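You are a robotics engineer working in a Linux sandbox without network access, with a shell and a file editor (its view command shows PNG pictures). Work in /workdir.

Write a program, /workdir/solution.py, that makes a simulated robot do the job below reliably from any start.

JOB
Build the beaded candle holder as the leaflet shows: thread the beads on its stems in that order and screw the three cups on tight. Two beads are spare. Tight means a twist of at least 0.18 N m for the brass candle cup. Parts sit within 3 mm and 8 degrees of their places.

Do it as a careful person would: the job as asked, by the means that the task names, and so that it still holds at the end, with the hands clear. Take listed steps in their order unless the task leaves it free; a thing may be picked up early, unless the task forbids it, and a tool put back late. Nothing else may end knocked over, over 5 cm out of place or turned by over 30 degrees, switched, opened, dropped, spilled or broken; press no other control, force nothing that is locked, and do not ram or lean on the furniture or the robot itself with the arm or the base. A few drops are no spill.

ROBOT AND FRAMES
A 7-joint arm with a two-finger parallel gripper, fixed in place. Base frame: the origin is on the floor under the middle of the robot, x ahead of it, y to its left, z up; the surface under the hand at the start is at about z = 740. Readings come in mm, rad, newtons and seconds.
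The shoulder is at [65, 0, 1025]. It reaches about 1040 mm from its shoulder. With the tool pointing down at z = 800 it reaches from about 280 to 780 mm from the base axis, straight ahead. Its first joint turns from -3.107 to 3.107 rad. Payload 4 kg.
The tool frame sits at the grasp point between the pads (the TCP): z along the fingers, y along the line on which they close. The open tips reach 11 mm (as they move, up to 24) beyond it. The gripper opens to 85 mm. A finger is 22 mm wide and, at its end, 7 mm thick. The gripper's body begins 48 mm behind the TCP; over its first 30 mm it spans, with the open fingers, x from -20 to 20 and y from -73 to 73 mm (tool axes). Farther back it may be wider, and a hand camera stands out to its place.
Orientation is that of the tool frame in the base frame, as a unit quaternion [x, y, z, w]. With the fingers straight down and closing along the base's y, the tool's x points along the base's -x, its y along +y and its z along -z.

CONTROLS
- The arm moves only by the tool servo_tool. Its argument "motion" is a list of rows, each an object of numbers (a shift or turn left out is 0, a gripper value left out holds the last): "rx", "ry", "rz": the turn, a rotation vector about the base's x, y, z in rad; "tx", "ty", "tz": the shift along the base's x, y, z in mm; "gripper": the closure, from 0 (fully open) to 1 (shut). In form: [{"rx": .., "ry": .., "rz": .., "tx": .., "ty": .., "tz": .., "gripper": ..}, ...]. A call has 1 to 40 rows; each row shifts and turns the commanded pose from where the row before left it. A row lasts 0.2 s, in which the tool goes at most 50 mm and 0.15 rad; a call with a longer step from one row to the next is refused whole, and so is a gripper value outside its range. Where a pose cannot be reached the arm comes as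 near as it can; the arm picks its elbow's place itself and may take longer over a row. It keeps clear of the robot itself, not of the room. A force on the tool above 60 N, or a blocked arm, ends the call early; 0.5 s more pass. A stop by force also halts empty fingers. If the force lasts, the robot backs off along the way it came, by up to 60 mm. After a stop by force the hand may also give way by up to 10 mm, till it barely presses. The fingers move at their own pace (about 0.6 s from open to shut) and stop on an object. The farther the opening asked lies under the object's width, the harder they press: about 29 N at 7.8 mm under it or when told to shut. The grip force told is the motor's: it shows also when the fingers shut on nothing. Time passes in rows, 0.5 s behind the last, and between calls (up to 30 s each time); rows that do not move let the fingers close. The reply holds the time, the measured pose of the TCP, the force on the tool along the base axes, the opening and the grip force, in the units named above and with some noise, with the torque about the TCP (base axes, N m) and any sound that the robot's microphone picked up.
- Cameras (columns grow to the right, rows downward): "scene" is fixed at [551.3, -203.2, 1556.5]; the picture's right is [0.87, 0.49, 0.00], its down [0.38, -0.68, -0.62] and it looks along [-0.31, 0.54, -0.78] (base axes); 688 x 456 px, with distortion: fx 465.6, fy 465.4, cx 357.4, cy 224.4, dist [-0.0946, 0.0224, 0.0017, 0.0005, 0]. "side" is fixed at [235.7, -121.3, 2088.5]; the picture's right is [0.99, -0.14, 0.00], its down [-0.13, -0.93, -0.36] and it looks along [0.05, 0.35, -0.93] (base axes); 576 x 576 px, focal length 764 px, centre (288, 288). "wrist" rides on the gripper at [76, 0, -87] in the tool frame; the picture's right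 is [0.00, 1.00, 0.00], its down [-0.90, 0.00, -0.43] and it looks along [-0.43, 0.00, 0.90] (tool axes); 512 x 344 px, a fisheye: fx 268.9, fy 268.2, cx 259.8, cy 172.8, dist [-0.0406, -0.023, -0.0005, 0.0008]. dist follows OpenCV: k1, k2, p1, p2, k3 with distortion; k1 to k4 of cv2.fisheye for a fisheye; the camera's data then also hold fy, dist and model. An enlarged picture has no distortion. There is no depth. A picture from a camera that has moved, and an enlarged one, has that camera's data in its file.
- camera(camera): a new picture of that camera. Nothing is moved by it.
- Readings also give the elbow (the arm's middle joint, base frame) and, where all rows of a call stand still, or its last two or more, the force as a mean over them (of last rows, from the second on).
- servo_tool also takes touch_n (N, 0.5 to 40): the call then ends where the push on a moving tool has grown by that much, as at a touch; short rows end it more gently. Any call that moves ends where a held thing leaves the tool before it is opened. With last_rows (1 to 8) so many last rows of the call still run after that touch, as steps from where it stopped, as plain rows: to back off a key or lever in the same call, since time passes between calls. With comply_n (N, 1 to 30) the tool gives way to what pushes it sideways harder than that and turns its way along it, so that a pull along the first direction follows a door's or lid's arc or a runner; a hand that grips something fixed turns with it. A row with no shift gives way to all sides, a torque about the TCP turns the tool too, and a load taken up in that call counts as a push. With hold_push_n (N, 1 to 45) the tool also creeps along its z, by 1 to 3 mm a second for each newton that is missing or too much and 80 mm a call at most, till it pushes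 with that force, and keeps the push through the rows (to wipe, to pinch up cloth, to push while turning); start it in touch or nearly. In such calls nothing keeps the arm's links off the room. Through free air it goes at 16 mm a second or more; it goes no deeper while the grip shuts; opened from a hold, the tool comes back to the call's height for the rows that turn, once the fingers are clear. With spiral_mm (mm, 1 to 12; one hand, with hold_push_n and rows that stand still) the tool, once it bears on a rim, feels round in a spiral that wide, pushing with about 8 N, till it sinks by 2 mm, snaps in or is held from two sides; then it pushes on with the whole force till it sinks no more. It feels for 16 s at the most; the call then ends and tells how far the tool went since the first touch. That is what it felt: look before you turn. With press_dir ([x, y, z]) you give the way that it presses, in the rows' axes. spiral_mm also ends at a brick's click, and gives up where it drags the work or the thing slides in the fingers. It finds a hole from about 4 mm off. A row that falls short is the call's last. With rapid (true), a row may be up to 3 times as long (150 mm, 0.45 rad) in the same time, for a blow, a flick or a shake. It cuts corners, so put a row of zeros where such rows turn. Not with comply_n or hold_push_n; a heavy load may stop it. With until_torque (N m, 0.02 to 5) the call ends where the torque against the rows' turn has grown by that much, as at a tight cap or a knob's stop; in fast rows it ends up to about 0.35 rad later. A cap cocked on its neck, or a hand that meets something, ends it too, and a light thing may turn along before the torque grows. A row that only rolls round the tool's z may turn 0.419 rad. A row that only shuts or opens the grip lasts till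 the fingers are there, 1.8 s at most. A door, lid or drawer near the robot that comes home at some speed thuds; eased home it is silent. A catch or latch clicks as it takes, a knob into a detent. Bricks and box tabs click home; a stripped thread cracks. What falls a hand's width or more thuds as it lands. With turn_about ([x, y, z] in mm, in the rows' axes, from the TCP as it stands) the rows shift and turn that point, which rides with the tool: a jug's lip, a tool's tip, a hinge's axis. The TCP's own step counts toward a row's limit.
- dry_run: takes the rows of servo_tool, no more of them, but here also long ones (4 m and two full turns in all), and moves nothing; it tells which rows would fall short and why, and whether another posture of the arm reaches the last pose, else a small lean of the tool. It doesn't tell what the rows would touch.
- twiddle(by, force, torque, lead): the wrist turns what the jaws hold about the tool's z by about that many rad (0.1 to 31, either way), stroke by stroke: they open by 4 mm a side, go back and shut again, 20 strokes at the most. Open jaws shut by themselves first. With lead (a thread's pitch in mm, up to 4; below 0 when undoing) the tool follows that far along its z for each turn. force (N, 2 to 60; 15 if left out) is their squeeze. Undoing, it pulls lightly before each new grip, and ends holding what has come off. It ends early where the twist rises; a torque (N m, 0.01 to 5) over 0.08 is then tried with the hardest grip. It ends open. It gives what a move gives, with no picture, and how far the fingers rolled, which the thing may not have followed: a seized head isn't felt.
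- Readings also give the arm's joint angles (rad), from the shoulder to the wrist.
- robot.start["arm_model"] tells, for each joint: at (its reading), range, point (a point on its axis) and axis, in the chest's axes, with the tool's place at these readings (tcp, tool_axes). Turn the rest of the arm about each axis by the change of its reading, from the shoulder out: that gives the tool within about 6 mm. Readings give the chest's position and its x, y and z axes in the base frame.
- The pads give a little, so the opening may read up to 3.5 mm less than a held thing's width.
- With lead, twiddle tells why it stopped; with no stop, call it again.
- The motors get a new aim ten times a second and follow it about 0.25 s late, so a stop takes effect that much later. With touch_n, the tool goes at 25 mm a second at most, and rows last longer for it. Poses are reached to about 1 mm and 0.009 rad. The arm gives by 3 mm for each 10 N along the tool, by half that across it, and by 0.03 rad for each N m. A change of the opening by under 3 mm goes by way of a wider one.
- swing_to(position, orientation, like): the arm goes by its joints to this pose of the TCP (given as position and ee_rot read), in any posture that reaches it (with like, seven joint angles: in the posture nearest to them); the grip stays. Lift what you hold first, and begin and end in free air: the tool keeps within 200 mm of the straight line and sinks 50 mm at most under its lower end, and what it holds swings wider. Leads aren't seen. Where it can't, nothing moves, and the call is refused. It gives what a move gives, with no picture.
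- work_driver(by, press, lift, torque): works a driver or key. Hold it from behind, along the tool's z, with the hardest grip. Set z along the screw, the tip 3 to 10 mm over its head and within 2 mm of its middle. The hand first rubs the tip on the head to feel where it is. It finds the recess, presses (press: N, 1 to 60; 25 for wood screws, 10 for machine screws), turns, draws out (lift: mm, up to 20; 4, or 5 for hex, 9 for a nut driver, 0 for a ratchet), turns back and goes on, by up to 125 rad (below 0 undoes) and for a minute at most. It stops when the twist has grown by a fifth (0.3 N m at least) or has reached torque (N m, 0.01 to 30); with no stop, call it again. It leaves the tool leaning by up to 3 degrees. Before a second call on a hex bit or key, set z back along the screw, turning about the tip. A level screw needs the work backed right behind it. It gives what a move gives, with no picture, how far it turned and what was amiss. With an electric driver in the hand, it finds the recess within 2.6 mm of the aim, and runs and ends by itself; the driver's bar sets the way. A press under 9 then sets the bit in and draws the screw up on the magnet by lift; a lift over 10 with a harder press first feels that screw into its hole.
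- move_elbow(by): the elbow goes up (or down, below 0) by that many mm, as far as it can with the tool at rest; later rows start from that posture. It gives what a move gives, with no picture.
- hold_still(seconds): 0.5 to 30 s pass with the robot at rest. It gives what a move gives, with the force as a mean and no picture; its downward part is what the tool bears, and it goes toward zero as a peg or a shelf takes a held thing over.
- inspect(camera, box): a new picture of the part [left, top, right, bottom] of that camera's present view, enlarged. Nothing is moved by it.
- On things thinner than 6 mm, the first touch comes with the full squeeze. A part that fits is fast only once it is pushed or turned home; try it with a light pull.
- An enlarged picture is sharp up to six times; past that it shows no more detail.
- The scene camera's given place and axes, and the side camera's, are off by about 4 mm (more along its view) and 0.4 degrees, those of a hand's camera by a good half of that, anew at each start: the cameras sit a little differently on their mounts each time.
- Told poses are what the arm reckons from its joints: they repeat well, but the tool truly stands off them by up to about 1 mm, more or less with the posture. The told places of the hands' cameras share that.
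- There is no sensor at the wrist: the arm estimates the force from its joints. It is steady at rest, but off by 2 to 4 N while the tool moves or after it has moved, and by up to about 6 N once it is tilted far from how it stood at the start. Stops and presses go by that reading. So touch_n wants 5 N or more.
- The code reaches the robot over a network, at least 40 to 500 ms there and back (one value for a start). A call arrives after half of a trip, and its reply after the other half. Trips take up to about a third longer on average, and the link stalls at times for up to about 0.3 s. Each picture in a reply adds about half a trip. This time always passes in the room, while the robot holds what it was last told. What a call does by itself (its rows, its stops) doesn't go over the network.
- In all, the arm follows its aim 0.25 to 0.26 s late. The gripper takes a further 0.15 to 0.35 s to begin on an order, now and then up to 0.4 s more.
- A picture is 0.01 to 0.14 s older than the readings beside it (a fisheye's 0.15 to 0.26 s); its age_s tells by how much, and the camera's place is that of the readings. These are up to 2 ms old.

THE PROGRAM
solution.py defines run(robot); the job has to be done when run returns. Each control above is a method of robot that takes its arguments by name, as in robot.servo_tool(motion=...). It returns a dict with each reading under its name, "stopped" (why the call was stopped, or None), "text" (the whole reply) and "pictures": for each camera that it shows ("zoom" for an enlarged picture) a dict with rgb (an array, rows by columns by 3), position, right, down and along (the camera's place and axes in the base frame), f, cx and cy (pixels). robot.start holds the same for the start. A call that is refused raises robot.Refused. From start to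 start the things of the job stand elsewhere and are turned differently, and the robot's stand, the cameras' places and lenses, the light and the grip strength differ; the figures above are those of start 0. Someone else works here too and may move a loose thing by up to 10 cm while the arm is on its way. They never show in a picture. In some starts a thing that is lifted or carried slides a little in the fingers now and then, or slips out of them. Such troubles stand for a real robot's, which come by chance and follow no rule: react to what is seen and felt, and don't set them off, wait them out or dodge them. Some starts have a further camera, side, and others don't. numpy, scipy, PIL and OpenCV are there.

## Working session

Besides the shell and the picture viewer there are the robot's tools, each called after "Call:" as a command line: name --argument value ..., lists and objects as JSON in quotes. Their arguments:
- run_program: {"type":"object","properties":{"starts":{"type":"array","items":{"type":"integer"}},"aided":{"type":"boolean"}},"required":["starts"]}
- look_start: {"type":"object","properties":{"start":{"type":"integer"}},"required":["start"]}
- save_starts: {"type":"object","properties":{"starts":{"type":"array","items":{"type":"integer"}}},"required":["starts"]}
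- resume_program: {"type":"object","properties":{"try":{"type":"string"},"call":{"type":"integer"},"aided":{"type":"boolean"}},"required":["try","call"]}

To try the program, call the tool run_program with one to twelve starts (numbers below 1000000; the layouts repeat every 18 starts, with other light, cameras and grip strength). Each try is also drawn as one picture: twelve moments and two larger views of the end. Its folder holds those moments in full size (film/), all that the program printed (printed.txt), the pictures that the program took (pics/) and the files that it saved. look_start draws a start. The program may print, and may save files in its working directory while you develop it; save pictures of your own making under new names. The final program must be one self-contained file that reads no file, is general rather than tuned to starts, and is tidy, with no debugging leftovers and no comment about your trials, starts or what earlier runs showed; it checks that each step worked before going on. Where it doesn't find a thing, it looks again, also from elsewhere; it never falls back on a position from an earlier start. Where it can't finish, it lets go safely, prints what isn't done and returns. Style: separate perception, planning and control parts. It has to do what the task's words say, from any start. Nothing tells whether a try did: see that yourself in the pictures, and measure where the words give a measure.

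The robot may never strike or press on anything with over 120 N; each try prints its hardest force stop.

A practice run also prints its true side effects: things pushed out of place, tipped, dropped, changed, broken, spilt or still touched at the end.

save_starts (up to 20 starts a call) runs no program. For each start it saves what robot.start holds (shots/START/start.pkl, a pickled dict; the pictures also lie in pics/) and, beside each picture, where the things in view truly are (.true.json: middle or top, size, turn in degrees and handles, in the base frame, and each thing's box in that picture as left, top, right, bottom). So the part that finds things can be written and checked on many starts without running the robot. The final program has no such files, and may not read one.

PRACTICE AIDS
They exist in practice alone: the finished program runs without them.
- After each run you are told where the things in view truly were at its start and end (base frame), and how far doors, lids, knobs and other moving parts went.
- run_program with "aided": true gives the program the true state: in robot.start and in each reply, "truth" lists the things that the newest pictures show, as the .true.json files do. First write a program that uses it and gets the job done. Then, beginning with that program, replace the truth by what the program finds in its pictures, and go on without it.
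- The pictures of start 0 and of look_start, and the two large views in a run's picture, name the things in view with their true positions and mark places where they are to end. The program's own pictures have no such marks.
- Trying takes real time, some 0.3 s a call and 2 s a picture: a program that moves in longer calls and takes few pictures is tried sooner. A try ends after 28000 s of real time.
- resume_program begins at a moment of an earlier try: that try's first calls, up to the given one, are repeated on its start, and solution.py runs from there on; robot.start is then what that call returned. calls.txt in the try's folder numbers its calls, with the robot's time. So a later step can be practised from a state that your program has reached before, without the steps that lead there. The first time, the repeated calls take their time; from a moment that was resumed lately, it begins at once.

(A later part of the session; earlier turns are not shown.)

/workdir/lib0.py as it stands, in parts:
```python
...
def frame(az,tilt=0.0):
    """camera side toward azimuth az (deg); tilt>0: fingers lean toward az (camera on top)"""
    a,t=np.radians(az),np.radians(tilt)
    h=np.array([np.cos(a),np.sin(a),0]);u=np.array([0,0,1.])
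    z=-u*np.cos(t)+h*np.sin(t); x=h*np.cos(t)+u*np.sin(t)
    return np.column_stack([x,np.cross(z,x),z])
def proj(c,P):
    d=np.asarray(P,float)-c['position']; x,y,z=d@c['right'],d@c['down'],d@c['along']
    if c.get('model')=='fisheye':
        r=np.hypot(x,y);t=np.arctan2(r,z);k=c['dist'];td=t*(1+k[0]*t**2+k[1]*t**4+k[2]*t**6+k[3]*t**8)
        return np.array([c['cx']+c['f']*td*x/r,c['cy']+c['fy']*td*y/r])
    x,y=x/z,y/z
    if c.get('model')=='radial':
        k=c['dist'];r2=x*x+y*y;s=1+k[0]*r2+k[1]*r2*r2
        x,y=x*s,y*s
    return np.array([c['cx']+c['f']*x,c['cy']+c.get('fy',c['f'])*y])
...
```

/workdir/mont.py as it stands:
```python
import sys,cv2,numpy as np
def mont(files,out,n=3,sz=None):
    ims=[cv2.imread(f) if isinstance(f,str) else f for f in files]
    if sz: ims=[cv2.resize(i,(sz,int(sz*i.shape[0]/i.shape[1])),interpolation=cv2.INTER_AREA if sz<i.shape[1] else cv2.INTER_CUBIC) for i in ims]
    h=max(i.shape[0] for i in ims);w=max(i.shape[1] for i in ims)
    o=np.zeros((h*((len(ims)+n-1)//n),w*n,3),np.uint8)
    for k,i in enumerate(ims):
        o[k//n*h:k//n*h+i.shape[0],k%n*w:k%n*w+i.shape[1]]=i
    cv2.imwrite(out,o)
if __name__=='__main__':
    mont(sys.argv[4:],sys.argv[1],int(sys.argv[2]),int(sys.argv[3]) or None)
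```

View /workdir/v/a.png

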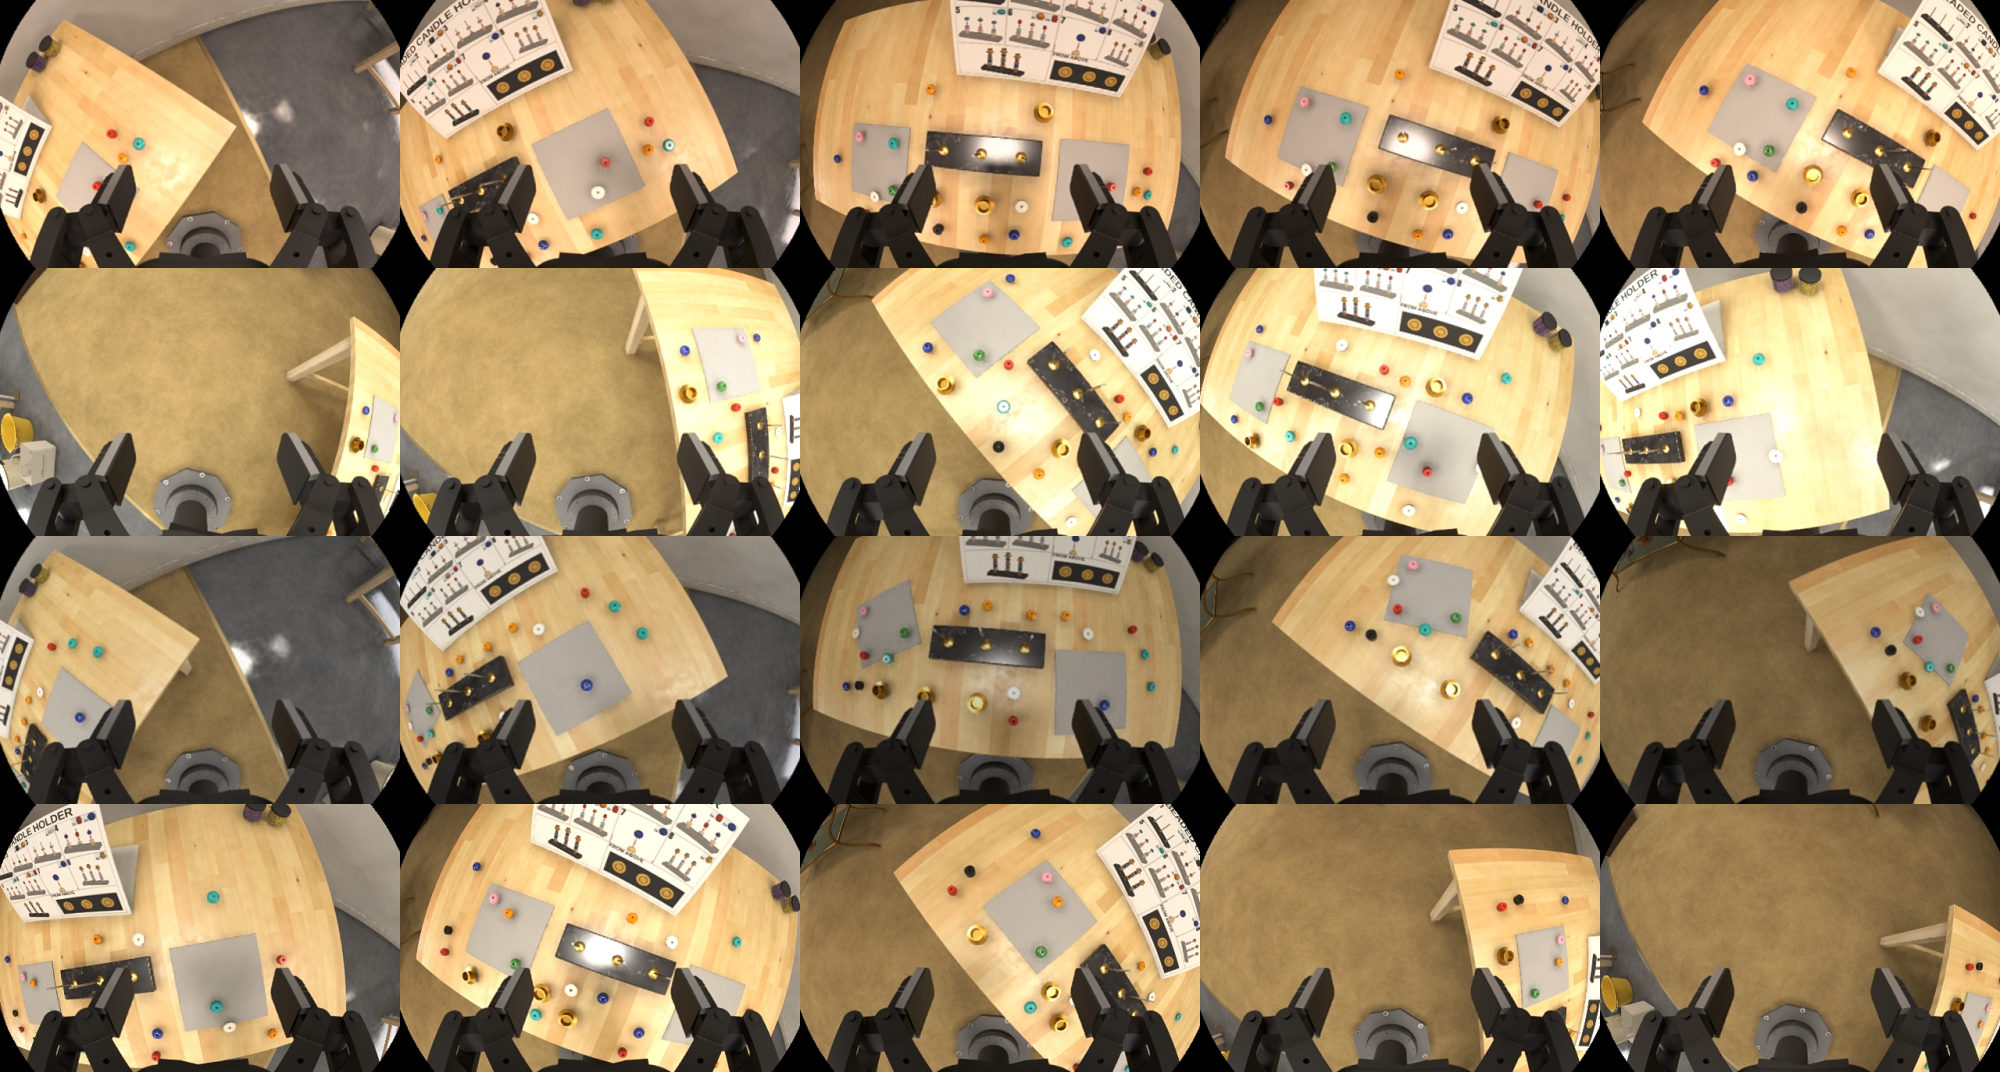

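```bash
cd /workdir
cat > src/10_geometry.py <<'E'
"""Build the beaded candle holder: thread sixteen beads on three stems and screw on three cups.

Lengths are in mm, angles in rad, forces in N; places are in the robot's base frame.
The file has five parts: the kit, perception, planning, control and the job itself.
"""
import itertools
from dataclasses import dataclass, field

import cv2
import numpy as np
from scipy import ndimage
from scipy.optimize import least_squares, minimize
from scipy.spatial.transform import Rotation

UP = np.array([0.0, 0.0, 1.0])
deg = np.radians


def unit(v):
    v = np.asarray(v, float)
    return v / (np.linalg.norm(v, axis=-1, keepdims=True) + 1e-12)


def wrap(angle):
    return (angle + np.pi) % (2 * np.pi) - np.pi


def heading(azimuth):
    return np.array([np.cos(azimuth), np.sin(azimuth), 0.0])


def azimuth_of(v):
    return float(np.arctan2(v[1], v[0]))


def turn(rotvec):
    return Rotation.from_rotvec(rotvec).as_matrix()


def angle_between(a, b):
    return float(np.arccos(np.clip(unit(a) @ unit(b), -1, 1)))


def swing(a, b):
    """The smallest rotation that takes direction a to direction b."""
    normal = np.cross(a, b)
    if np.linalg.norm(normal) < 1e-9:
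        normal = np.cross(a, [0.6, 0.8, 0.0])
    return turn(unit(normal) * angle_between(a, b))


def flat_distance(a, b):
    return float(np.hypot(a[0] - b[0], a[1] - b[1]))


@dataclass
class Pose:
    """A place p and axes R (as columns)."""
    p: np.ndarray
    R: np.ndarray = field(default_factory=lambda: np.eye(3))

    @property
    def axis(self):
        return self.R[:, 2]

    def to_world(self, points):
        return np.asarray(points) @ self.R.T + self.p

    def to_local(self, points):
        return (np.asarray(points) - self.p) @ self.R

    def __matmul__(self, other):
        return Pose(self.to_world(other.p), self.R @ other.R)

    def inverse(self):
        return Pose(-self.R.T @ self.p, self.R.T)

    def shifted(self, by):
        return Pose(self.p + by, self.R)

E
cat > src/20_kit.py <<'E'

# ======================================================================================
# The kit
# ======================================================================================

class Shape:
    """A turned solid about its own z axis.

    The profile lists (radius, height, mark) from the bottom round the outside to the top.
    The mark tells how that ring shows in a picture: not by itself (SMOOTH), as an edge
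    (CREASE) or as the edge of a dark hole (HOLE).
    """
    SMOOTH, CREASE, HOLE = 0, 1, 2

    def __init__(self, profile, sides=40, hollow=False):
        self.profile = np.array(profile, float)
        self.sides, self.hollow, self.faceted = sides, hollow, sides < 12
        r, z, mark = self.profile.T
        self.radius, self.low, self.high = r.max(), z.min(), z.max()
        self.height = self.high - self.low
        angles = (np.arange(sides) + 0.5) * 2 * np.pi / sides
        corner = r / np.cos(np.pi / sides) if self.faceted else r
        grid = np.stack([np.outer(corner, np.cos(angles)), np.outer(corner, np.sin(angles)),
                         np.outer(z, np.ones(sides))], -1)
        self.corners = grid.reshape(-1, 3)
        onward = np.roll(grid, -1, 1)
        normals = unit(np.cross(onward[:-1] - grid[:-1] + onward[1:] - grid[1:], grid[1:] - grid[:-1]))
        rings = [(grid[i], onward[i], normals[i - 1], normals[i], mark[i]) for i in range(1, len(r) - 1)]
        ribs = [(grid[i], grid[i + 1], np.roll(normals[i], 1, 0), normals[i],
                 self.CREASE if self.faceted and r[i] != r[i + 1] and z[i] != z[i + 1] and min(r[i:i + 2]) > 4
                 else self.SMOOTH) for i in range(len(r) - 1)]
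        rows = []
        for start, end, left, right, kind in rings + ribs:
            pieces = max(1, round(np.linalg.norm(end[0] - start[0]) / 1.5))
            for share in (np.arange(pieces) + 0.5) / pieces:
                rows.append(np.column_stack([start + share * (end - start), unit(end - start), left, right,
                                             np.full(sides, kind),
                                             np.linalg.norm(end - start, axis=1) / pieces]))
        rows = np.vstack(rows)
        self.points, self.tangents, self.left, self.right = np.split(rows[:, :12], 4, axis=1)
        self.marks, self.lengths = rows[:, 12], rows[:, 13]
        self.section = np.zeros((int(self.height * 5) + 3, int(self.radius * 5) + 3), np.uint8)
        outline = np.vstack([[0, z[0]], self.profile[:, :2], [0, z[-1]]]) - [0, self.low]
        cv2.fillPoly(self.section, [np.round(outline * 5 + [0, 1]).astype(np.int32)], 1)
        self.section = cv2.erode(self.section, np.ones((3, 3), np.uint8))

    def contains(self, points):
        row = np.clip(np.round((points[..., 2] - self.low) * 5 + 1), 0, self.section.shape[0] - 1)
        col = np.clip(np.round(np.hypot(points[..., 0], points[..., 1]) * 5), 0, self.section.shape[1] - 1)
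        return self.section[row.astype(int), col.astype(int)] > 0

    def reach(self, pose, direction):
        """How far the solid extends from its middle in a direction."""
        return float((self.corners @ (pose.R.T @ direction)).max())


def bead(side, sides=40):
    """A bead from the upper half of its side, listed from the waist to the top face."""
    top = side[-1][1]
    upper = side + [(3.5, top, Shape.CREASE), (2.5, top - 1, Shape.HOLE), (2.5, top - 3, Shape.SMOOTH)]
    lower = [(r, -z, mark) for r, z, mark in reversed(upper) if z > 0]
    return Shape(lower + upper, sides)


def bulge(waist, face, top, mark):
    """A side that runs in a circular arc from the waist to the edge of the top face."""
    arc = ((waist - face) ** 2 + top ** 2) / (2 * (waist - face))
    angles = np.linspace(0, np.arcsin(min(1.0, top / arc)), 7)[:-1]
    return [(waist - arc * (1 - np.cos(a)), arc * np.sin(a), Shape.SMOOTH) for a in angles] + [(face, top, mark)]

E
cat > src/30_view.py <<'E'

# ======================================================================================
# Perception
# ======================================================================================

class View:
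    """A picture with its camera. For the hand camera, `hand` holds the boxes that hide things."""

    def __init__(self, picture, correction=None, hand=None):
        self.rgb = np.asarray(picture["rgb"])
        self.size = np.array(self.rgb.shape[1::-1])
        axes = np.column_stack([picture["right"], picture["down"], picture["along"]])
        self.told = Pose(np.array(picture["position"], float), Rotation.from_matrix(axes).as_matrix())
        self.camera = self.told if correction is None else self.told @ correction
        self.focal = np.array([picture["f"], picture.get("fy", picture["f"])], float)
        self.centre = np.array([picture["cx"], picture["cy"]], float) - 0.5
        self.model, self.dist = picture.get("model"), picture.get("dist")
        self.hand = hand
        self._slopes = {}

    def project(self, points, camera=None):
        q = (camera or self.camera).to_local(points)
        if self.model == "fisheye":
            off = np.hypot(q[..., 0], q[..., 1]) + 1e-9
            t, k = np.arctan2(off, q[..., 2]), self.dist
            t = np.minimum(t, 1.5)
            bent = t * (1 + k[0] * t ** 2 + k[1] * t ** 4 + k[2] * t ** 6 + k[3] * t ** 8)
            xy = q[..., :2] * (bent / off)[..., None]
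        else:
            xy = q[..., :2] / np.maximum(q[..., 2:], 1e-3)
            if self.model == "radial":
                r2 = np.minimum((xy ** 2).sum(-1, keepdims=True), 2.0)
                xy = xy * (1 + self.dist[0] * r2 + self.dist[1] * r2 ** 2)
        return xy * self.focal + self.centre

    def inside(self, uv, margin=1):
        ok = ((uv >= margin) & (uv <= self.size - 1 - margin)).all(-1)
        if self.model == "fisheye":
            ok &= np.linalg.norm((uv - self.centre) / self.focal, axis=-1) < 0.9
        return ok

    def unhidden(self, points):
        if self.hand is None:
            return np.ones(points.shape[:-1], bool)
        return ~self.hand.hides(self.camera.p, points)

    def scale(self, point):
        """Pixels per mm at a point."""
        depth = self.camera.to_local(point)
        return self.focal[0] / max(1.0, np.linalg.norm(depth) if self.model == "fisheye" else depth[2])

    def slopes(self, blur):
        """Gradients (d/du, d/dv) of log brightness and of two log colour ratios, per blur width."""
        if blur not in self._slopes:
            r, g, b = np.moveaxis(np.log(cv2.GaussianBlur(self.rgb.astype(np.float32), (0, 0), blur) + 14), -1, 0)
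            channels = np.dstack([(r + g + b) / 3, r - g, g - b])
            self._slopes[blur] = np.dstack([cv2.Sobel(channels, cv2.CV_32F, *d, scale=blur / 8)
                                            for d in ((1, 0), (0, 1))])
        return self._slopes[blur]


def sample(image, uv):
    """Bilinear samples of an image with up to four channels."""
    flat = np.asarray(uv, np.float32).reshape(-1, 2)
    pad = -len(flat) % 512
    grid = np.vstack([flat, np.zeros((pad, 2), np.float32)]).reshape(-1, 512, 2)
    out = cv2.remap(image, grid, None, cv2.INTER_LINEAR, borderMode=cv2.BORDER_REPLICATE)
    return out.reshape(len(flat) + pad, -1)[:len(flat)].reshape(uv.shape[:-1] + image.shape[2:])


class Outline:
    """The edges that a shape at a pose shows in a view."""

    def __init__(self, view, shape, pose, covers=()):
        eye = pose.to_local(view.camera.p)
        sight = unit(eye - shape.points)
        left, right = (sight * shape.left).sum(1), (sight * shape.right).sum(1)
        rim = left * right < 0
        keep = np.flatnonzero(rim | ((shape.marks > 0) & (np.minimum(left, right) > 0.08))
                              | ((shape.marks == Shape.HOLE) & (np.maximum(left, right) > 0.08)))
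        steps = np.arange(0.7, 2 * shape.radius, 0.7) if shape.hollow else np.array([0.7, 1.4, 2.1, 3, 4, 5, 7])
        keep = keep[~shape.contains(shape.points[keep, None] + sight[keep, None] * steps[:, None]).any(1)]
        self.whole = shape.lengths[keep].sum()
        world = pose.to_world(shape.points[keep])
        seen = view.inside(view.project(world), 3) & view.unhidden(world)
        for other, place in covers:
            ray = world[:, None] + unit(view.camera.p - world)[:, None] * np.arange(1.0, 70, 1.5)[:, None]
            seen &= ~other.contains(place.to_local(ray)).any(1)
        keep, world = keep[seen], world[seen]
        self.share = shape.lengths[keep].sum() / (self.whole + 1e-9)
        self.local = shape.points[keep]
        self.uv = view.project(world)
        along = view.project(world + 0.1 * shape.tangents[keep] @ pose.R.T) - self.uv
        self.normals = unit(along[:, ::-1] * [1, -1])
        self.hole = (shape.marks[keep] == Shape.HOLE)
        outward = self.uv - view.project(pose.to_world(self.local * [0, 0, 1]))
        self.normals *= np.where((self.normals * outward).sum(1) < 0, -1, 1)[:, None]
        self.rim = rim[keep] & (np.hypot(*self.local.T[:2]) > (0 if shape.hollow else 4))
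        shown = shape.lengths[keep] * np.minimum(1, np.linalg.norm(along, axis=1) * 10 / view.scale(pose.p))
        self.weights = shown * np.where(self.hole, 2.5, np.where(self.rim, 1.0, 0.5))

    def response(self, view, uv, blur):
        """How strongly the picture changes across each edge; uv has shape (edges, samples, 2)."""
        slopes = view.slopes(blur)
        across = (sample(np.ascontiguousarray(slopes[..., :3]), uv) * self.normals[:, None, :1]
                  + sample(np.ascontiguousarray(slopes[..., 3:]), uv) * self.normals[:, None, 1:])
        return np.where(self.hole[:, None], np.maximum(across[..., 0], 0), np.linalg.norm(across, axis=-1))

    def nearest_edges(self, view, span, blur):
        """For each edge point: the offset along its normal to the best picture edge, and its strength."""
        offsets = np.linspace(-span, span, 2 * int(min(2 * span / blur, 20)) + 1)
        response = self.response(view, self.uv[:, None] + self.normals[:, None] * offsets[:, None], blur)
        inner = response[:, 1:-1]
        peaks = np.where((inner >= response[:, :-2]) & (inner > response[:, 2:]), inner, 0)
        best = (np.sqrt(peaks) * np.exp(-0.5 * (offsets[1:-1] / (0.7 * span)) ** 2)).argmax(1)
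        rows = np.arange(len(best))
        before, at, after = (response[rows, best + k] for k in range(3))
        fine = np.clip((before - after) / (2 * np.minimum(before - 2 * at + after, -1e-9)), -0.5, 0.5)
        return offsets[best + 1] + fine * (offsets[1] - offsets[0]), peaks[rows, best]


@dataclass
class Fit:
    """A fitted pose; support is the share of the shape's edges that the picture shows where expected."""
    pose: Pose
    support: float = 0.0
    share: float = 0.0
    hole: float = 0.0


def nudged(pose, step):
    return Pose(pose.p + step[:3], pose.R @ turn(step[3:]))


def refine(views, shape, pose, slack=(20, 20, 20, 1, 1), spans=(1.6, 1.0, 0.6, 0.35), covers=(), anchor=None):
    """Draw a pose onto the picture edges.

    slack holds the expected error of the anchor (the first pose, if left out): three
    lengths along the base axes, then tilt and spin.
    """
    anchor = anchor or pose
    stiffness = 1 / np.r_[slack[:4], slack[3], slack[4] if shape.faceted else 1e-3]
    for span in np.repeat(spans, 2):
        jacobians, misses, weights = [], [], []
        for view in views:
            outline = Outline(view, shape, pose, covers)
            if len(outline.uv) < 8:
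                continue
            scale = view.scale(pose.p)
            pixels = max(span * scale, 2.5)
            offset, strength = outline.nearest_edges(view, pixels, 1.2 if pixels < 9 else 2.4)
            moves = [view.project(nudged(pose, step).to_world(outline.local)) - outline.uv for step in np.eye(6) * 1e-3]
            jacobians.append(np.column_stack([(m * outline.normals).sum(1) for m in moves]) * 1e3 / scale)
            misses.append(offset / scale)
            weights.append(outline.weights * strength / (strength + 0.03))
        if not misses:
            return Fit(pose)
        J, miss, weight = np.vstack(jacobians), np.concatenate(misses), np.concatenate(weights)
        drift = np.r_[pose.p - anchor.p, Rotation.from_matrix(pose.R.T @ swing(anchor.axis, pose.axis) @ pose.R).as_rotvec()]
        step = np.zeros(6)
        for width in span * np.array([1.0, 0.5, 0.3, 0.2]):
            w = weight / (1 + ((miss - J @ step) / width) ** 2) ** 2 / (10 * span * span)* 10
            step = np.linalg.solve(J.T @ (J * w[:, None]) + np.diag(stiffness ** 2),
                                   J.T @ (w * miss) - stiffness ** 2 * drift)
        pose = nudged(pose, step)
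    return judge(views, shape, pose, covers)


def judge(views, shape, pose, covers=()):
    hits, weights, holes, shares = [], [], [], []
    for view in views:
        outline = Outline(view, shape, pose, covers)
        shares.append(outline.share)
        if len(outline.uv) < 8:
            continue
        tolerance = max(0.15 * view.scale(pose.p), 1.0)
        offset, strength = outline.nearest_edges(view, 3 * tolerance, 1.2)
        hits.append(np.exp(-0.5 * (offset / tolerance) ** 2) * strength ** 2 / (strength ** 2 + 0.025 ** 2))
        weights.append(outline.weights)
        holes.append(outline.hole)
    if not hits:
        return Fit(pose)
    hit, weight, hole = np.concatenate(hits), np.concatenate(weights), np.concatenate(holes)
    return Fit(pose, float(hit @ weight / weight.sum()), float(np.mean(shares)),
               float(hit[hole].mean()) if hole.sum() > 8 else 0.0)

E
cat > dev.py <<'E'
import glob,pickle,json,time,sys
def load(*names):
    g={'__name__':'__main__'}
    src=''.join(open(f).read() for f in sorted(glob.glob('/workdir/src/*.py')) if not names or any(n in f for n in names))
    import __main__; exec(compile(src,'sol','exec'),__main__.__dict__)
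import numpy as np, cv2
np.set_printoptions(precision=2,suppress=True,linewidth=200)
def draw(view,shape,pose,im=None,col=(0,255,0),covers=()):
    import __main__ as M
    if im is None: im=np.ascontiguousarray(view.rgb[...,::-1])
    o=M.Outline(view,shape,pose,covers)
    for u in o.uv: cv2.circle(im,(int(round(u[0]*8)),int(round(u[1]*8))),8,col,-1,cv2.LINE_AA,3)
    return im
E
cat > t1.py <<'E'
from dev import *; load()
from mont import mont
L=pickle.load(open('runs/004_start0/log.pkl','rb'))[7:]+pickle.load(open('runs/006_start0/log.pkl','rb'))[7:8]
C=1
mk={'orange':(lambda x:bead([(13.5,x[0],C),(x[1],11.5,C)],8),[3.5,6.5],[281,344,751.5]),
'blue':(lambda x:bead(bulge(13.5,x[0],11.5,0)),[7.1],[125,379,751.5]),
'red':(lambda x:bead(bulge(11.5,x[0],14,C)),[8.9],[287,253,754]),
'white':(lambda x:bead([(15,5-x[0],C),(15-x[0],5,C)]),[1.5],[386,144,745]),
'teal':(lambda x:bead(bulge(15,x[0],8,C)),[10.5],[470,105,748]),
'black':(lambda x:bead([(13,10-x[0],C),(13-x[0],10,C)]),[1.5],[54,724,755])}
ims=[]
for l,(k,(f,x0,P)) in zip(L,mk.items()):
    v=View(l['z']); s=f(x0); t=time.time()
    fits=[refine([v],s,Pose(np.array(P,float)+[dx,dy,0],turn([0,0,a])),spans=(2.5,1.6,1,.6,.35)) for dx in(-2,0,2) for dy in (-2,0,2) for a in ([0,.26,.52] if k=='orange' else [0])]
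    b=max(fits,key=lambda f:f.support); t=(time.time()-t)/len(fits)
    r=minimize(lambda x:-refine([v],f(x),b.pose).support,x0,method='Nelder-Mead',options=dict(maxfev=40,initial_simplex=np.vstack([x0,np.array(x0)+np.eye(len(x0))*.3])))
    s=f(r.x); b=refine([v],s,b.pose)
    print(k,r.x,b.pose.p-P,b.pose.axis*57.3,round(b.support,2),round(b.hole,2),'t',round(t,3),np.array([f.support for f in fits[:9]]))
    ims.append(draw(v,s,b.pose))
mont(ims,'v/a.png',3)
E
python3 t1.py
```

```text
orange [4.16 7.01] [ -3.83  -4.4  -10.12] [-1.75 -1.4  57.26] 0.76 0.0 t 0.034 [0.39 0.45 0.59 0.58 0.52 0.57 0.57 0.43 0.57]
blue [8.08] [-0.03 -1.23 -2.25] [-0.83 -1.84 57.26] 0.9 0.98 t 0.031 [0.89 0.84 0.55 0.85 0.84 0.84 0.85 0.85 0.85]
red [9.04] [-0.01 -0.92 -2.43] [-0.88 -0.51 57.29] 0.88 0.93 t 0.038 [0.84 0.84 0.26 0.84 0.84 0.84 0.84 0.84 0.84]
white [1.55] [-0.78 -0.33 -0.9 ] [-0.63  0.03 57.3 ] 0.84 0.79 t 0.055 [0.84 0.84 0.84 0.84 0.84 0.84 0.84 0.84 0.4 ]
teal [10.55] [-0.35  0.27 -2.02] [-1.76  0.47 57.27] 0.89 0.9 t 0.056 [0.88 0.88 0.88 0.88 0.88 0.88 0.88 0.88 0.88]
black [1.48] [-0.03 -0.22  0.13] [-0.13 -0.39 57.3 ] 0.78 0.71 t 0.063 [0.78 0.78 0.78 0.78 0.78 0.78 0.78 0.78 0.78]
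```

View /workdir/v/a.png

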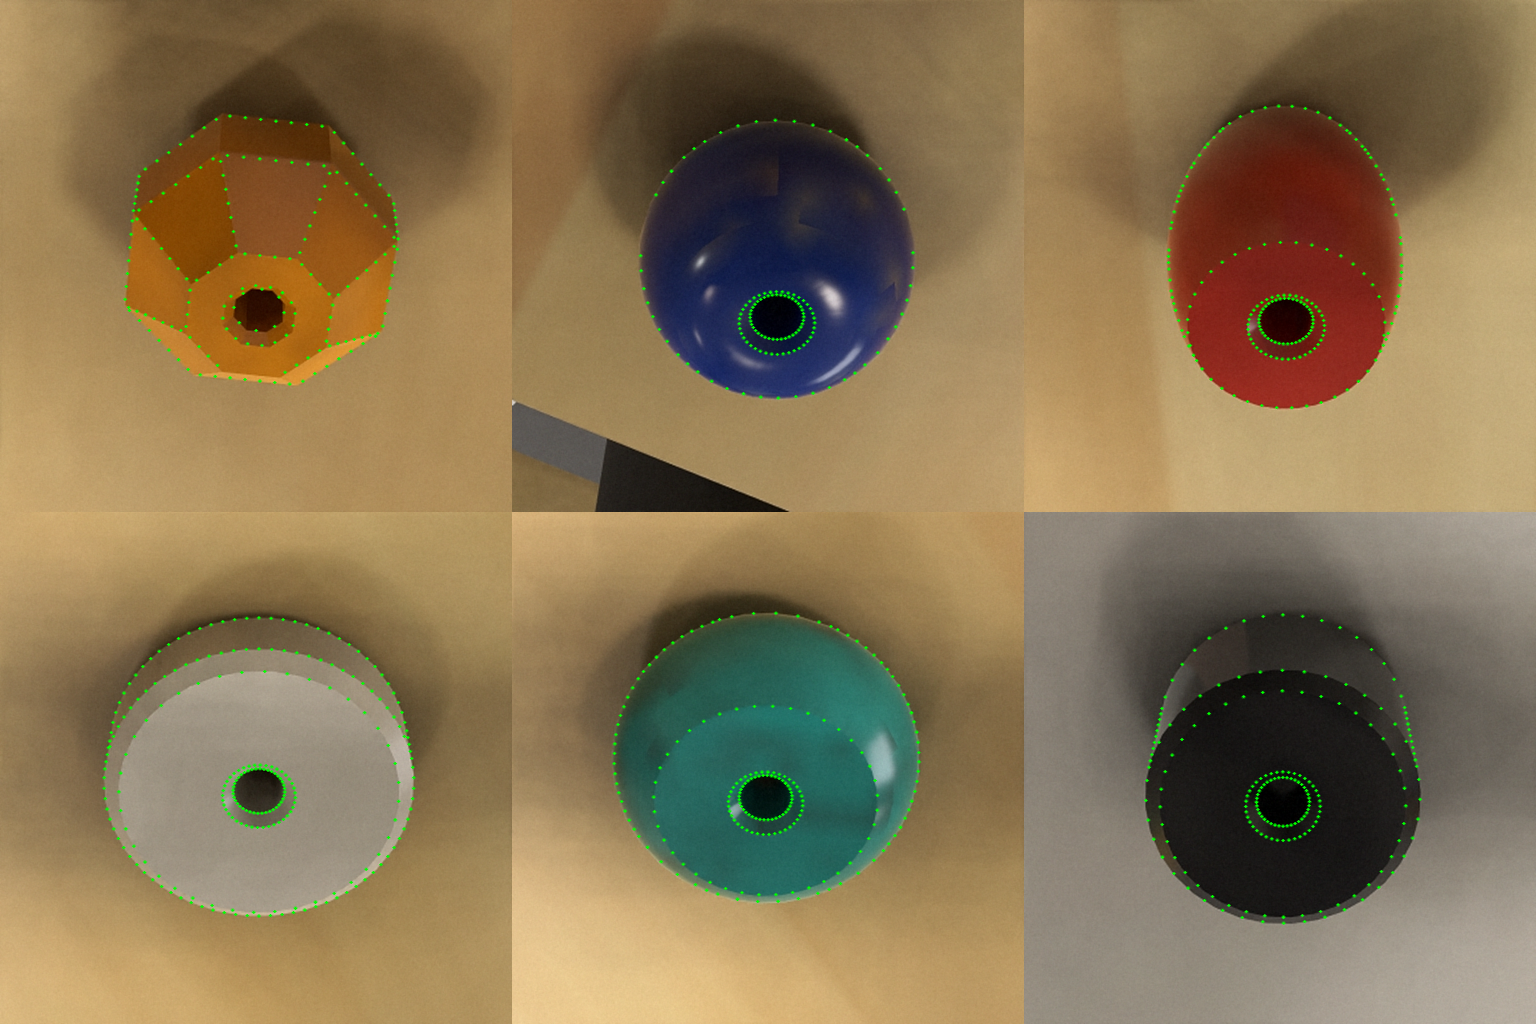

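```bash
cd /workdir; python3 - <<'E'
import re
f='src/20_kit.py'; s=open(f).read()
s=s.replace("""        corner = r / np.cos(np.pi / sides) if self.faceted else r
        grid = np.stack([np.outer(corner, np.cos(angles)), np.outer(corner, np.sin(angles)),
                         np.outer(z, np.ones(sides))], -1)
""","""        grid = np.stack([np.outer(r, np.cos(angles)), np.outer(r, np.sin(angles)), np.outer(z, np.ones(sides))], -1)
""")
open(f,'w').write(s)
f='src/30_view.py'; s=open(f).read()
a=s.index('    def slopes(self, blur):'); b=s.index('def sample(')
s=s[:a]+'''    def slopes(self, blur):
        """Relative gradients along u and along v of the brightness and of two colour differences."""
        if blur not in self._slopes:
            rgb = self.rgb.astype(np.float32)
            fine, level = cv2.GaussianBlur(rgb, (0, 0), blur), cv2.GaussianBlur(rgb, (0, 0), 4 * blur) + 14
            mix = np.array([[1 / 3, 1 / 3, 1 / 3], [1, -1, 0], [0, 1, -1]], np.float32)
            self._slopes[blur] = [cv2.transform(cv2.Sobel(fine, cv2.CV_32F, *d, scale=blur / 8) / level, mix)
                                  for d in ((1, 0), (0, 1))]
        return self._slopes[blur]


'''+s[b:]
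s=s.replace("""        slopes = view.slopes(blur)
        across = (sample(np.ascontiguousarray(slopes[..., :3]), uv) * self.normals[:, None, :1]
                  + sample(np.ascontiguousarray(slopes[..., 3:]), uv) * self.normals[:, None, 1:])
""","""        along_u, along_v = view.slopes(blur)
        across = sample(along_u, uv) * self.normals[:, None, :1] + sample(along_v, uv) * self.normals[:, None, 1:]
""").replace("/ (10 * span * span)* 10","/ span ** 2")
open(f,'w').write(s)
E
cat > src/25_hand.py <<'E'

class Hand:
    """The gripper, its camera and the wrist as boxes in the tool frame."""

    def __init__(self, pose, opening):
        self.pose = pose
        half, tip = opening / 2, self.tip(opening)
        finger = [(11, half, half + 7.5, tip - 38, tip),
                  (11, half, half + 13, tip - 38, tip - 17),
                  (13.5, half + 4, half + 22, tip - 46, tip - 29),
                  (19.5, half - 3, min(half + 36, 73), tip - 62, tip - 40),
                  (19.5, 7, min(half + 56, 73), -95, tip - 58)]
        boxes = [(-x, x, *sorted((side * y0, side * y1)), z0, z1) for x, y0, y1, z0, z1 in finger for side in (-1, 1)]
        self.fingers = len(boxes)
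        boxes += [(-20, 20, -40, 40, -80, -48),
                  (-39, 39, -43, 43, -140, -78),
                  (-47, 47, -47, 47, -360, -135),
                  (-58, -30, -22, 22, -138, -80),
                  (62, 104, -16, 16, -122, -79),
                  (30, 98, -47, 47, -195, -115)]
        boxes = np.array(boxes, float).reshape(-1, 3, 2)
        self.lows, self.highs = boxes[..., 0], boxes[..., 1]

    @staticmethod
    def tip(opening):
        """How far the finger tips reach beyond the TCP."""
        return 24.0 - 57.0 + np.sqrt(57.0 ** 2 - (opening / 2 - 6.2) ** 2)

    def hides(self, eye, points, margin=0.7):
        """Whether a finger lies between the eye and each point."""
        start, ray = self.pose.to_local(eye), (points - eye) @ self.pose.R + 1e-9
        hidden = np.zeros(points.shape[:-1], bool)
        for low, high in zip(self.lows[:self.fingers + 1] - margin, self.highs[:self.fingers + 1] + margin):
            a, b = (low - start) / ray, (high - start) / ray
            enter, leave = np.minimum(a, b).max(-1), np.maximum(a, b).min(-1)
            hidden |= (enter < leave) & (enter < 1) & (leave > 0)
        return hidden

    def distances(self, points):
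        """Distance from each point to the hand."""
        local = self.pose.to_local(points)[:, None]
        return np.linalg.norm(np.maximum(np.maximum(self.lows - local, local - self.highs), 0), axis=-1).min(1)

    def bottoms(self):
        """Height of the lowest corner of each box."""
        rise = self.pose.R[2]
        return self.pose.p[2] + np.minimum(self.lows * rise, self.highs * rise).sum(1)


def tool_axes(azimuth, tilt=0.0):
    """Fingers down with the camera toward `azimuth`; a positive tilt leans the tips that way too."""
    z = heading(azimuth) * np.sin(tilt) - UP * np.cos(tilt)
    x = heading(azimuth) * np.cos(tilt) + UP * np.sin(tilt)
    return np.column_stack([x, np.cross(z, x), z])

E
cat > src/50_arm_model.py <<'E'

# ======================================================================================
# Planning
# ======================================================================================

class Reach:
    """What the arm can reach, and how the tool goes from one pose to the next."""
    MAX_ROLL = deg(140)
    MAX_BEND = deg(108)

    def __init__(self, start):
        model = start["arm_model"]
        points = np.array(model["point"], float) + start["chest position"]
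        self.shoulder = np.r_[points[0, :2], points[1, 2]]
        self.upper = np.linalg.norm(points[3] - points[1])
        self.fore = np.linalg.norm(points[5] - points[3])
        self.hand = np.linalg.norm(np.array(model["tcp"]) - model["point"][5])

    def bearing(self, point):
        return azimuth_of(point - self.shoulder)

    def radius(self, point):
        return flat_distance(point, self.shoulder)

    def facing(self, pose):
        """Azimuth of the camera's side of the hand, on the branch that the last joint allows."""
        bearing = self.bearing(pose.p - self.hand * pose.axis)
        return bearing + wrap(azimuth_of(pose.R[:, 1]) + np.pi / 2 - bearing)

    def spare(self, pose):
        """How far a pose lies inside the arm's limits, in mm or half degrees; negative outside."""
        wrist = pose.p - self.hand * pose.axis
        span = np.linalg.norm(wrist - self.shoulder)
        room = min(self.upper + self.fore - 14 - span, span - 270, self.radius(wrist) - 230)
        if room < 0:
            return room
        out = unit(wrist - self.shoulder)
        along = (self.upper ** 2 - self.fore ** 2 + span ** 2) / (2 * span)
        elbow = self.shoulder + out * along + unit(UP - out * out[2]) * np.sqrt(self.upper ** 2 - along ** 2)
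        bend = angle_between(wrist - elbow, pose.axis)
        roll = abs(self.facing(pose) - self.bearing(wrist))
        return min(room, 2 * np.degrees(min(self.MAX_BEND - bend, bend - deg(12), self.MAX_ROLL - roll)))

    def between(self, a, b):
        """The motion from a to b as a function of 0..1, with its length and its turn."""
        spin = self.facing(b) - self.facing(a)
        rest = Rotation.from_matrix(turn(-spin * UP) @ b.R @ a.R.T).as_rotvec()

        def at(s):
            return Pose(a.p + s * (b.p - a.p), turn(s * spin * UP) @ turn(s * rest) @ a.R)
        return at, float(np.linalg.norm(b.p - a.p)), abs(spin) + float(np.linalg.norm(rest))

E
cat > src/70_control.py <<'E'

# ======================================================================================
# Control
# ======================================================================================

class Trouble(Exception):
    """A step did not go as planned; the job looks again and tries anew."""


class Arm:
    """Moves the tool, works the fingers and takes pictures."""
    FULL_OPENING = 85.0

    def __init__(self, robot):
        self.robot, self.reach = robot, Reach(robot.start)
        self.note(robot.start, steady=False)
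        self.lens = robot.start["pictures"]["wrist"]
        self.mount = self.pose.inverse() @ View(self.lens).told
        self.correction = Pose(np.zeros(3))

    def note(self, reply, steady=True):
        """Take in a reply. Rows count from the commanded pose, so that is tracked beside the measured one."""
        self.reply = reply
        self.pose = Pose(np.array(reply["position"], float), Rotation.from_quat(reply["ee_rot"]).as_matrix())
        self.opening = float(reply["opening"])
        if steady and not reply["stopped"] and self.miss(self.command) < 2.5:
            lag = Rotation.from_matrix(self.pose.R @ self.command.R.T).as_rotvec()
            self.command = Pose(self.command.p + 0.1 * (self.pose.p - self.command.p), turn(0.1 * lag) @ self.command.R)
        else:
            self.command = self.pose
        return reply

    def miss(self, goal):
        """Distance from a goal, a degree counting as much as a millimetre."""
        angle = Rotation.from_matrix(self.pose.R @ goal.R.T).magnitude()
        return max(float(np.linalg.norm(self.pose.p - goal.p)), float(np.degrees(angle)))

    @staticmethod
    def row(a, b):
        values = np.r_[b.p - a.p, Rotation.from_matrix(b.R @ a.R.T).as_rotvec()]
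        return dict(zip(("tx", "ty", "tz", "rx", "ry", "rz"), map(float, values)))

    def steps(self, goals, pace):
        """Poses 0.2 s apart that ease in and out of each goal."""
        poses = [self.command]
        for goal in goals:
            at, length, angle = self.reach.between(poses[-1], goal)
            for count in itertools.count(1):
                ramp = np.minimum(np.minimum(np.arange(1, count + 1), np.arange(count, 0, -1)) * 0.34, 1.0)
                if ramp.sum() >= max(length / pace, angle / 0.14):
                    break
            poses += [at(s) for s in np.cumsum(ramp) / ramp.sum()]
        return poses

    def follow(self, goals, opening=None, pace=45.0, rest=0, **options):
        """Go through the goals in turn. Returns why the move was stopped, or None."""
        poses = self.steps(goals, pace)
        poses += [poses[-1]] * rest
        for first in range(0, len(poses) - 1, 40):
            stretch = [self.command] + poses[first + 1:first + 41]
            rows = [self.row(a, b) for a, b in zip(stretch, stretch[1:])]
            if opening is not None:
                rows[0]["gripper"] = self.closure(opening)
            self.command = stretch[-1]
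            stopped = self.note(self.robot.servo_tool(motion=rows, **options))["stopped"]
            if stopped:
                return stopped
            if self.miss(stretch[-1]) > 5:
                return "the arm fell short"
        return None

    def go(self, *goals, **options):
        stopped = self.follow(goals, **options)
        if stopped:
            raise Trouble(stopped)

    def closure(self, opening):
        return float(np.clip(1 - opening / self.FULL_OPENING, 0, 1))

    def grip(self, opening):
        self.note(self.robot.servo_tool(motion=[{"gripper": self.closure(opening)}]))

    def unwind(self, goal):
        """Swing to a pose in the plain elbow-up posture, from which all of the table is in reach."""
        bearing = self.reach.bearing(goal.p)
        like = [bearing, 0.3, 0.0, 1.4, 0.0, 1.4, float(self.reach.facing(goal) - bearing)]
        self.note(self.robot.swing_to(position=goal.p.tolist(), like=like,
                                      orientation=Rotation.from_matrix(goal.R).as_quat().tolist()), steady=False)

    def _view(self, picture):
        return View(picture, self.correction, Hand(self.pose, self.opening))

    def look(self):
        return self._view(self.robot.camera(camera="wrist")["pictures"]["wrist"])

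    def look_closely(self, points, margin):
        """An enlarged picture of the points with so many mm around them."""
        points = np.atleast_2d(points)
        lens = View(self.lens)
        lens.camera = self.pose @ self.mount @ self.correction
        uv = lens.project(points)
        pads = np.array([[margin * lens.scale(p)] for p in points])
        low, high = (uv - pads).min(0), (uv + pads).max(0)
        half = float(np.clip((high - low).max() / 2, 40, lens.size.min() / 2))
        middle = np.clip((low + high) / 2, half, lens.size - half)
        box = [int(v) for v in np.r_[middle - half, middle + half]]
        return self._view(self.robot.inspect(camera="wrist", box=box)["pictures"]["zoom"])

E
cat > devrec.py <<'E'

import sys, pickle
class Rec:
    def __init__(s,robot):
        s._r=robot; s.start=robot.start; s.Refused=robot.Refused; s.log=[]; s.last=robot.start; s.tag=''; s.n=0
    def __getattr__(s,k):
        f=getattr(s._r,k)
        def g(**a):
            s.n+=1
            r=f(**a)
            if 'position' in r: s.last=r
            for c,p in r.get('pictures',{}).items():
                s.log.append(dict(pic=p,cam=c,tag=s.tag,n=s.n,truth=r.get('truth'),reply={k:v for k,v in s.last.items() if k not in('pictures','truth','arm_model')}))
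            return r
        return g
    def save(s): pickle.dump(s.log,open('log.pkl','wb')); sys.stdout.flush()
E
cat > exp.py <<'E'
def run(robot):
    sys.stdout=open('log.txt','w'); robot=Rec(robot)
    a=Arm(robot); b=a.reach.bearing(a.pose.p)
    a.unwind(Pose(a.reach.shoulder*[1,1,0]+heading(b)*450+UP*1100,tool_axes(b))); print(a.reply['text'])
    T=np.array([298,509.3,899.])
    def views(P,tag,h,m,lst):
        b=a.reach.bearing(P); robot.tag=tag
        first=True
        for az,t in lst:
            R=tool_axes(b+deg(az),deg(t)); g=Pose(P+UP*h,R)
            if first: a.go(Pose(np.r_[a.pose.p[:2],max(a.pose.p[2],960)],a.pose.R),Pose(np.r_[P[:2],960],R),g,rest=2,opening=60); first=False
            else: a.go(g,rest=2)
            print(tag,a.pose.p-g.p,a.miss(g),a.reach.spare(g),a.reply['joint angles'])
            a.look_closely(P,m)
    views(T,'tip',40,12,[(0,0),(-70,0),(-70,35),(0,30),(70,35),(70,0)])
    L=[(-80,0),(-80,40),(80,40),(80,-10)]
    views(np.array([281,344,751.5]),'orange',50,20,[(0,0),(-80,0),(80,-10),(10,-20)])
    views(np.array([448,254,756.5]),'blue',50,20,L)
    views(np.array([287,253,754.]),'red',50,20,[(0,0),(-80,0),(80,-10),(10,-20)])
    views(np.array([386,144,745.]),'white',50,20,L)
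    views(np.array([470,105,748.]),'teal',50,20,L)
    views(np.array([54,724,755.]),'black',50,20,[(0,0),(-60,20),(0,40),(80,10)])
    views(np.array([53,523,759.]),'cup',55,32,[(0,0),(-80,0),(0,40),(80,0),(80,-25),(0,-15)])
    robot.save()
E
cat src/*.py devrec.py exp.py > solution.py
```

```text
(no output)
```

Call:
run_program --starts '[0]'

```text
start 0: the program crashed; ended at 84 s after 38 calls; force stops 0; side effects: none; picture: runs/008_start0/film.png
truly, at the start (base frame, mm): orange bicone bead middle [281.0, 344.0, 751.0], turned 22.0 degrees; white disc bead middle [232.0, 678.0, 750.0], turned 116.0 degrees; blue round bead middle [125.0, 379.0, 751.0], turned 150.0 degrees; teal wheel bead middle [-65.0, 660.0, 748.0], turned -27.0 degrees; red barrel bead middle [287.0, 253.0, 754.0], turned -98.0 degrees; black drum bead middle [54.0, 724.0, 755.0], turned 71.0 degrees; white disc bead middle [623.0, 233.0, 745.0], turned 174.0 degrees; red barrel bead middle [138.0, 439.0, 754.0], turned 135.0 degrees; teal wheel bead middle [576.0, 138.0, 748.0], turned 131.0 degrees; orange bicone bead middle [198.0, 396.0, 751.0], turned 176.0 degrees; blue round bead middle [179.0, 700.0, 756.0], turned -155.0 degrees; orange bicone bead middle [468.0, 473.0, 751.0], turned -136.0 degrees; white disc bead middle [386.0, 144.0, 745.0], turned -176.0 degrees; blue round bead middle [448.0, 254.0, 756.0], turned -29.0 degrees; teal wheel bead middle [470.0, 105.0, 748.0], turned -137.0 degrees; red barrel bead middle [246.0, 453.0, 754.0], turned -145.0 degrees
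truly, at the end (base frame, mm): orange bicone bead middle [281.0, 344.0, 751.0], turned 22.0 degrees; white disc bead middle [232.0, 678.0, 750.0], turned 116.0 degrees; blue round bead middle [125.0, 379.0, 751.0], turned 150.0 degrees; teal wheel bead middle [-65.0, 660.0, 748.0], turned -27.0 degrees; red barrel bead middle [287.0, 253.0, 754.0], turned -98.0 degrees; black drum bead middle [54.0, 724.0, 755.0], turned 71.0 degrees; white disc bead middle [623.0, 233.0, 745.0], turned 174.0 degrees; red barrel bead middle [138.0, 439.0, 754.0], turned 135.0 degrees; teal wheel bead middle [576.0, 138.0, 748.0], turned 131.0 degrees; orange bicone bead middle [198.0, 396.0, 751.0], turned 176.0 degrees; blue round bead middle [179.0, 700.0, 756.0], turned -155.0 degrees; orange bicone bead middle [468.0, 473.0, 751.0], turned -136.0 degrees; white disc bead middle [386.0, 144.0, 745.0], turned -176.0 degrees; blue round bead middle [448.0, 254.0, 756.0], turned -29.0 degrees; teal wheel bead middle [470.0, 105.0, 748.0], turned -137.0 degrees; red barrel bead middle [246.0, 453.0, 754.0], turned -145.0 degrees
Traceback (most recent call last):
  File "solution.py", line 585, in run
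    views(np.array([386,144,745.]),'white',50,20,L)
    ~~~~~^^^^^^^^^^^^^^^^^^^^^^^^^^^^^^^^^^^^^^^^^^
  File "solution.py", line 576, in views
    if first: a.go(Pose(np.r_[a.pose.p[:2],max(a.pose.p[2],960)],a.pose.R),Pose(np.r_[P[:2],960],R),g,rest=2,opening=60); first=False
              ~~~~^^^^^^^^^^^^^^^^^^^^^^^^^^^^^^^^^^^^^^^^^^^^^^^^^^^^^^^^^^^^^^^^^^^^^^^^^^^^^^^^^^^^^^^^^^^^^^^^^^^^^^
  File "solution.py", line 516, in go
    raise Trouble(stopped)
<run_path>.Trouble: the arm fell short
```

```bash
cd /workdir; d=$(ls -d runs/*|tail -1); cut -c1-200 $d/log.txt;   python3 mont.py v/a.png 9 220 $d/pics/*_zoom.png
```

```text
time: 5.1
position: [34.4, 448.8, 1100.4]
ee_rot: [0.687, 0.727, 0.001, -0.001]
wrist_force: [1.5, 1.2, 0.5]
moment: [-0.36, -0.04, 0.01]
opening: 85.0
grasp_force: 0.0
joint angles: [1.658, 0.325, 0.049, 1.292, -0.016, 1.524, 0.016]
elbow: [54.0, 133.9, 1424.0]
chest position: [-0.2, 0.0, 1024.8]
chest axes: [[1.0, 0.0, 0.0], [0.0, 1.0, 0.0], [0.0, 0.0, 1.0]]
tip [-0.1 -0.2 -0.4] 0.4582575694955642 74.25042319639702 [1.22, 0.682, 0.169, 1.227, -0.113, 1.243, 0.082]
tip [-0.3  0.2  0. ] 0.43506409516852096 74.25042319639702 [1.37, 0.702, 0.463, 1.239, -0.312, 1.265, -0.995]
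tip [-0.3  0.5 -0.1] 0.5916079783099712 88.08347412340106 [1.885, 0.759, 0.771, 1.468, 0.119, 0.958, -1.45]
tip [ 0.2  0.6 -0.1] 0.6403124237432529 15.29014001324048 [1.005, 0.421, -0.171, 1.855, 0.215, 0.356, -0.19]
tip [ 0.   0.2 -0.8] 0.8246211251234852 88.08347412340109 [0.278, 0.939, -1.084, 1.428, 0.253, 0.967, 1.185]
tip [-0.2  1.   0. ] 1.0198039027185546 74.25042319639702 [0.775, 0.799, -0.749, 1.204, 0.529, 1.325, 0.862]
orange [-0.3  0.   0.1] 0.3162277660168559 42.88614520752371 [0.744, 0.632, -0.361, 1.953, 0.365, 0.62, -0.34]
orange [-0.4  0.2 -0.3] 0.538516480713404 42.88614520752371 [0.998, 0.595, 0.007, 1.965, -0.016, 0.581, -1.377]
orange [-0.3  0.5 -0.3] 0.6557438524301845 52.25817953667704 [0.702, 0.731, -0.632, 1.908, 0.791, 0.857, 0.572]
orange [-0.5 -0.2 -0.1] 0.5477225575051661 89.89300529595711 [0.798, 0.833, -0.394, 1.593, 0.337, 1.14, -0.148]
blue [-1.1 -0.6 -0.1] 1.2569805089976724 56.77263888375152 [0.599, 0.665, 0.035, 1.773, -0.038, 0.707, -1.36]
blue [-0.7 -0.3  0.3] 0.8185352771872227 70.9454745132521 [1.367, 0.881, 0.562, 1.791, 0.393, 0.744, -2.089]
blue [-1.  -0.6 -0.3] 1.2041594578792154 70.94547451325215 [0.792, 1.126, 1.119, 1.805, 1.721, -1.726, -0.319]
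blue [-0.2 -0.7  0.4] 0.8306623862917842 65.62230792370259 [1.429, 1.267, 1.539, 1.758, 2.0, -1.37, -0.876]
red [ 0.  -0.2 -0.3] 0.36055512754635477 28.902200543037676 [1.719, 1.307, 1.737, 2.213, 1.88, -1.541, -1.792]
red [-0.3 -1.3  0.2] 1.3490737563232245 28.902200543037676 [1.607, 1.677, 2.093, 2.217, 1.81, -2.049, -3.058]
red [-0.3 -0.3 -0.2] 0.4690415759823769 39.03191682616633 [1.864, 1.274, 1.674, 2.178, 1.97, -1.337, -0.606]
red [-0.6 -0.2 -0.5] 0.8062257748298691 85.81607875455168 [1.658, 1.396, 1.658, 1.881, 2.098, -1.705, -1.869]
```

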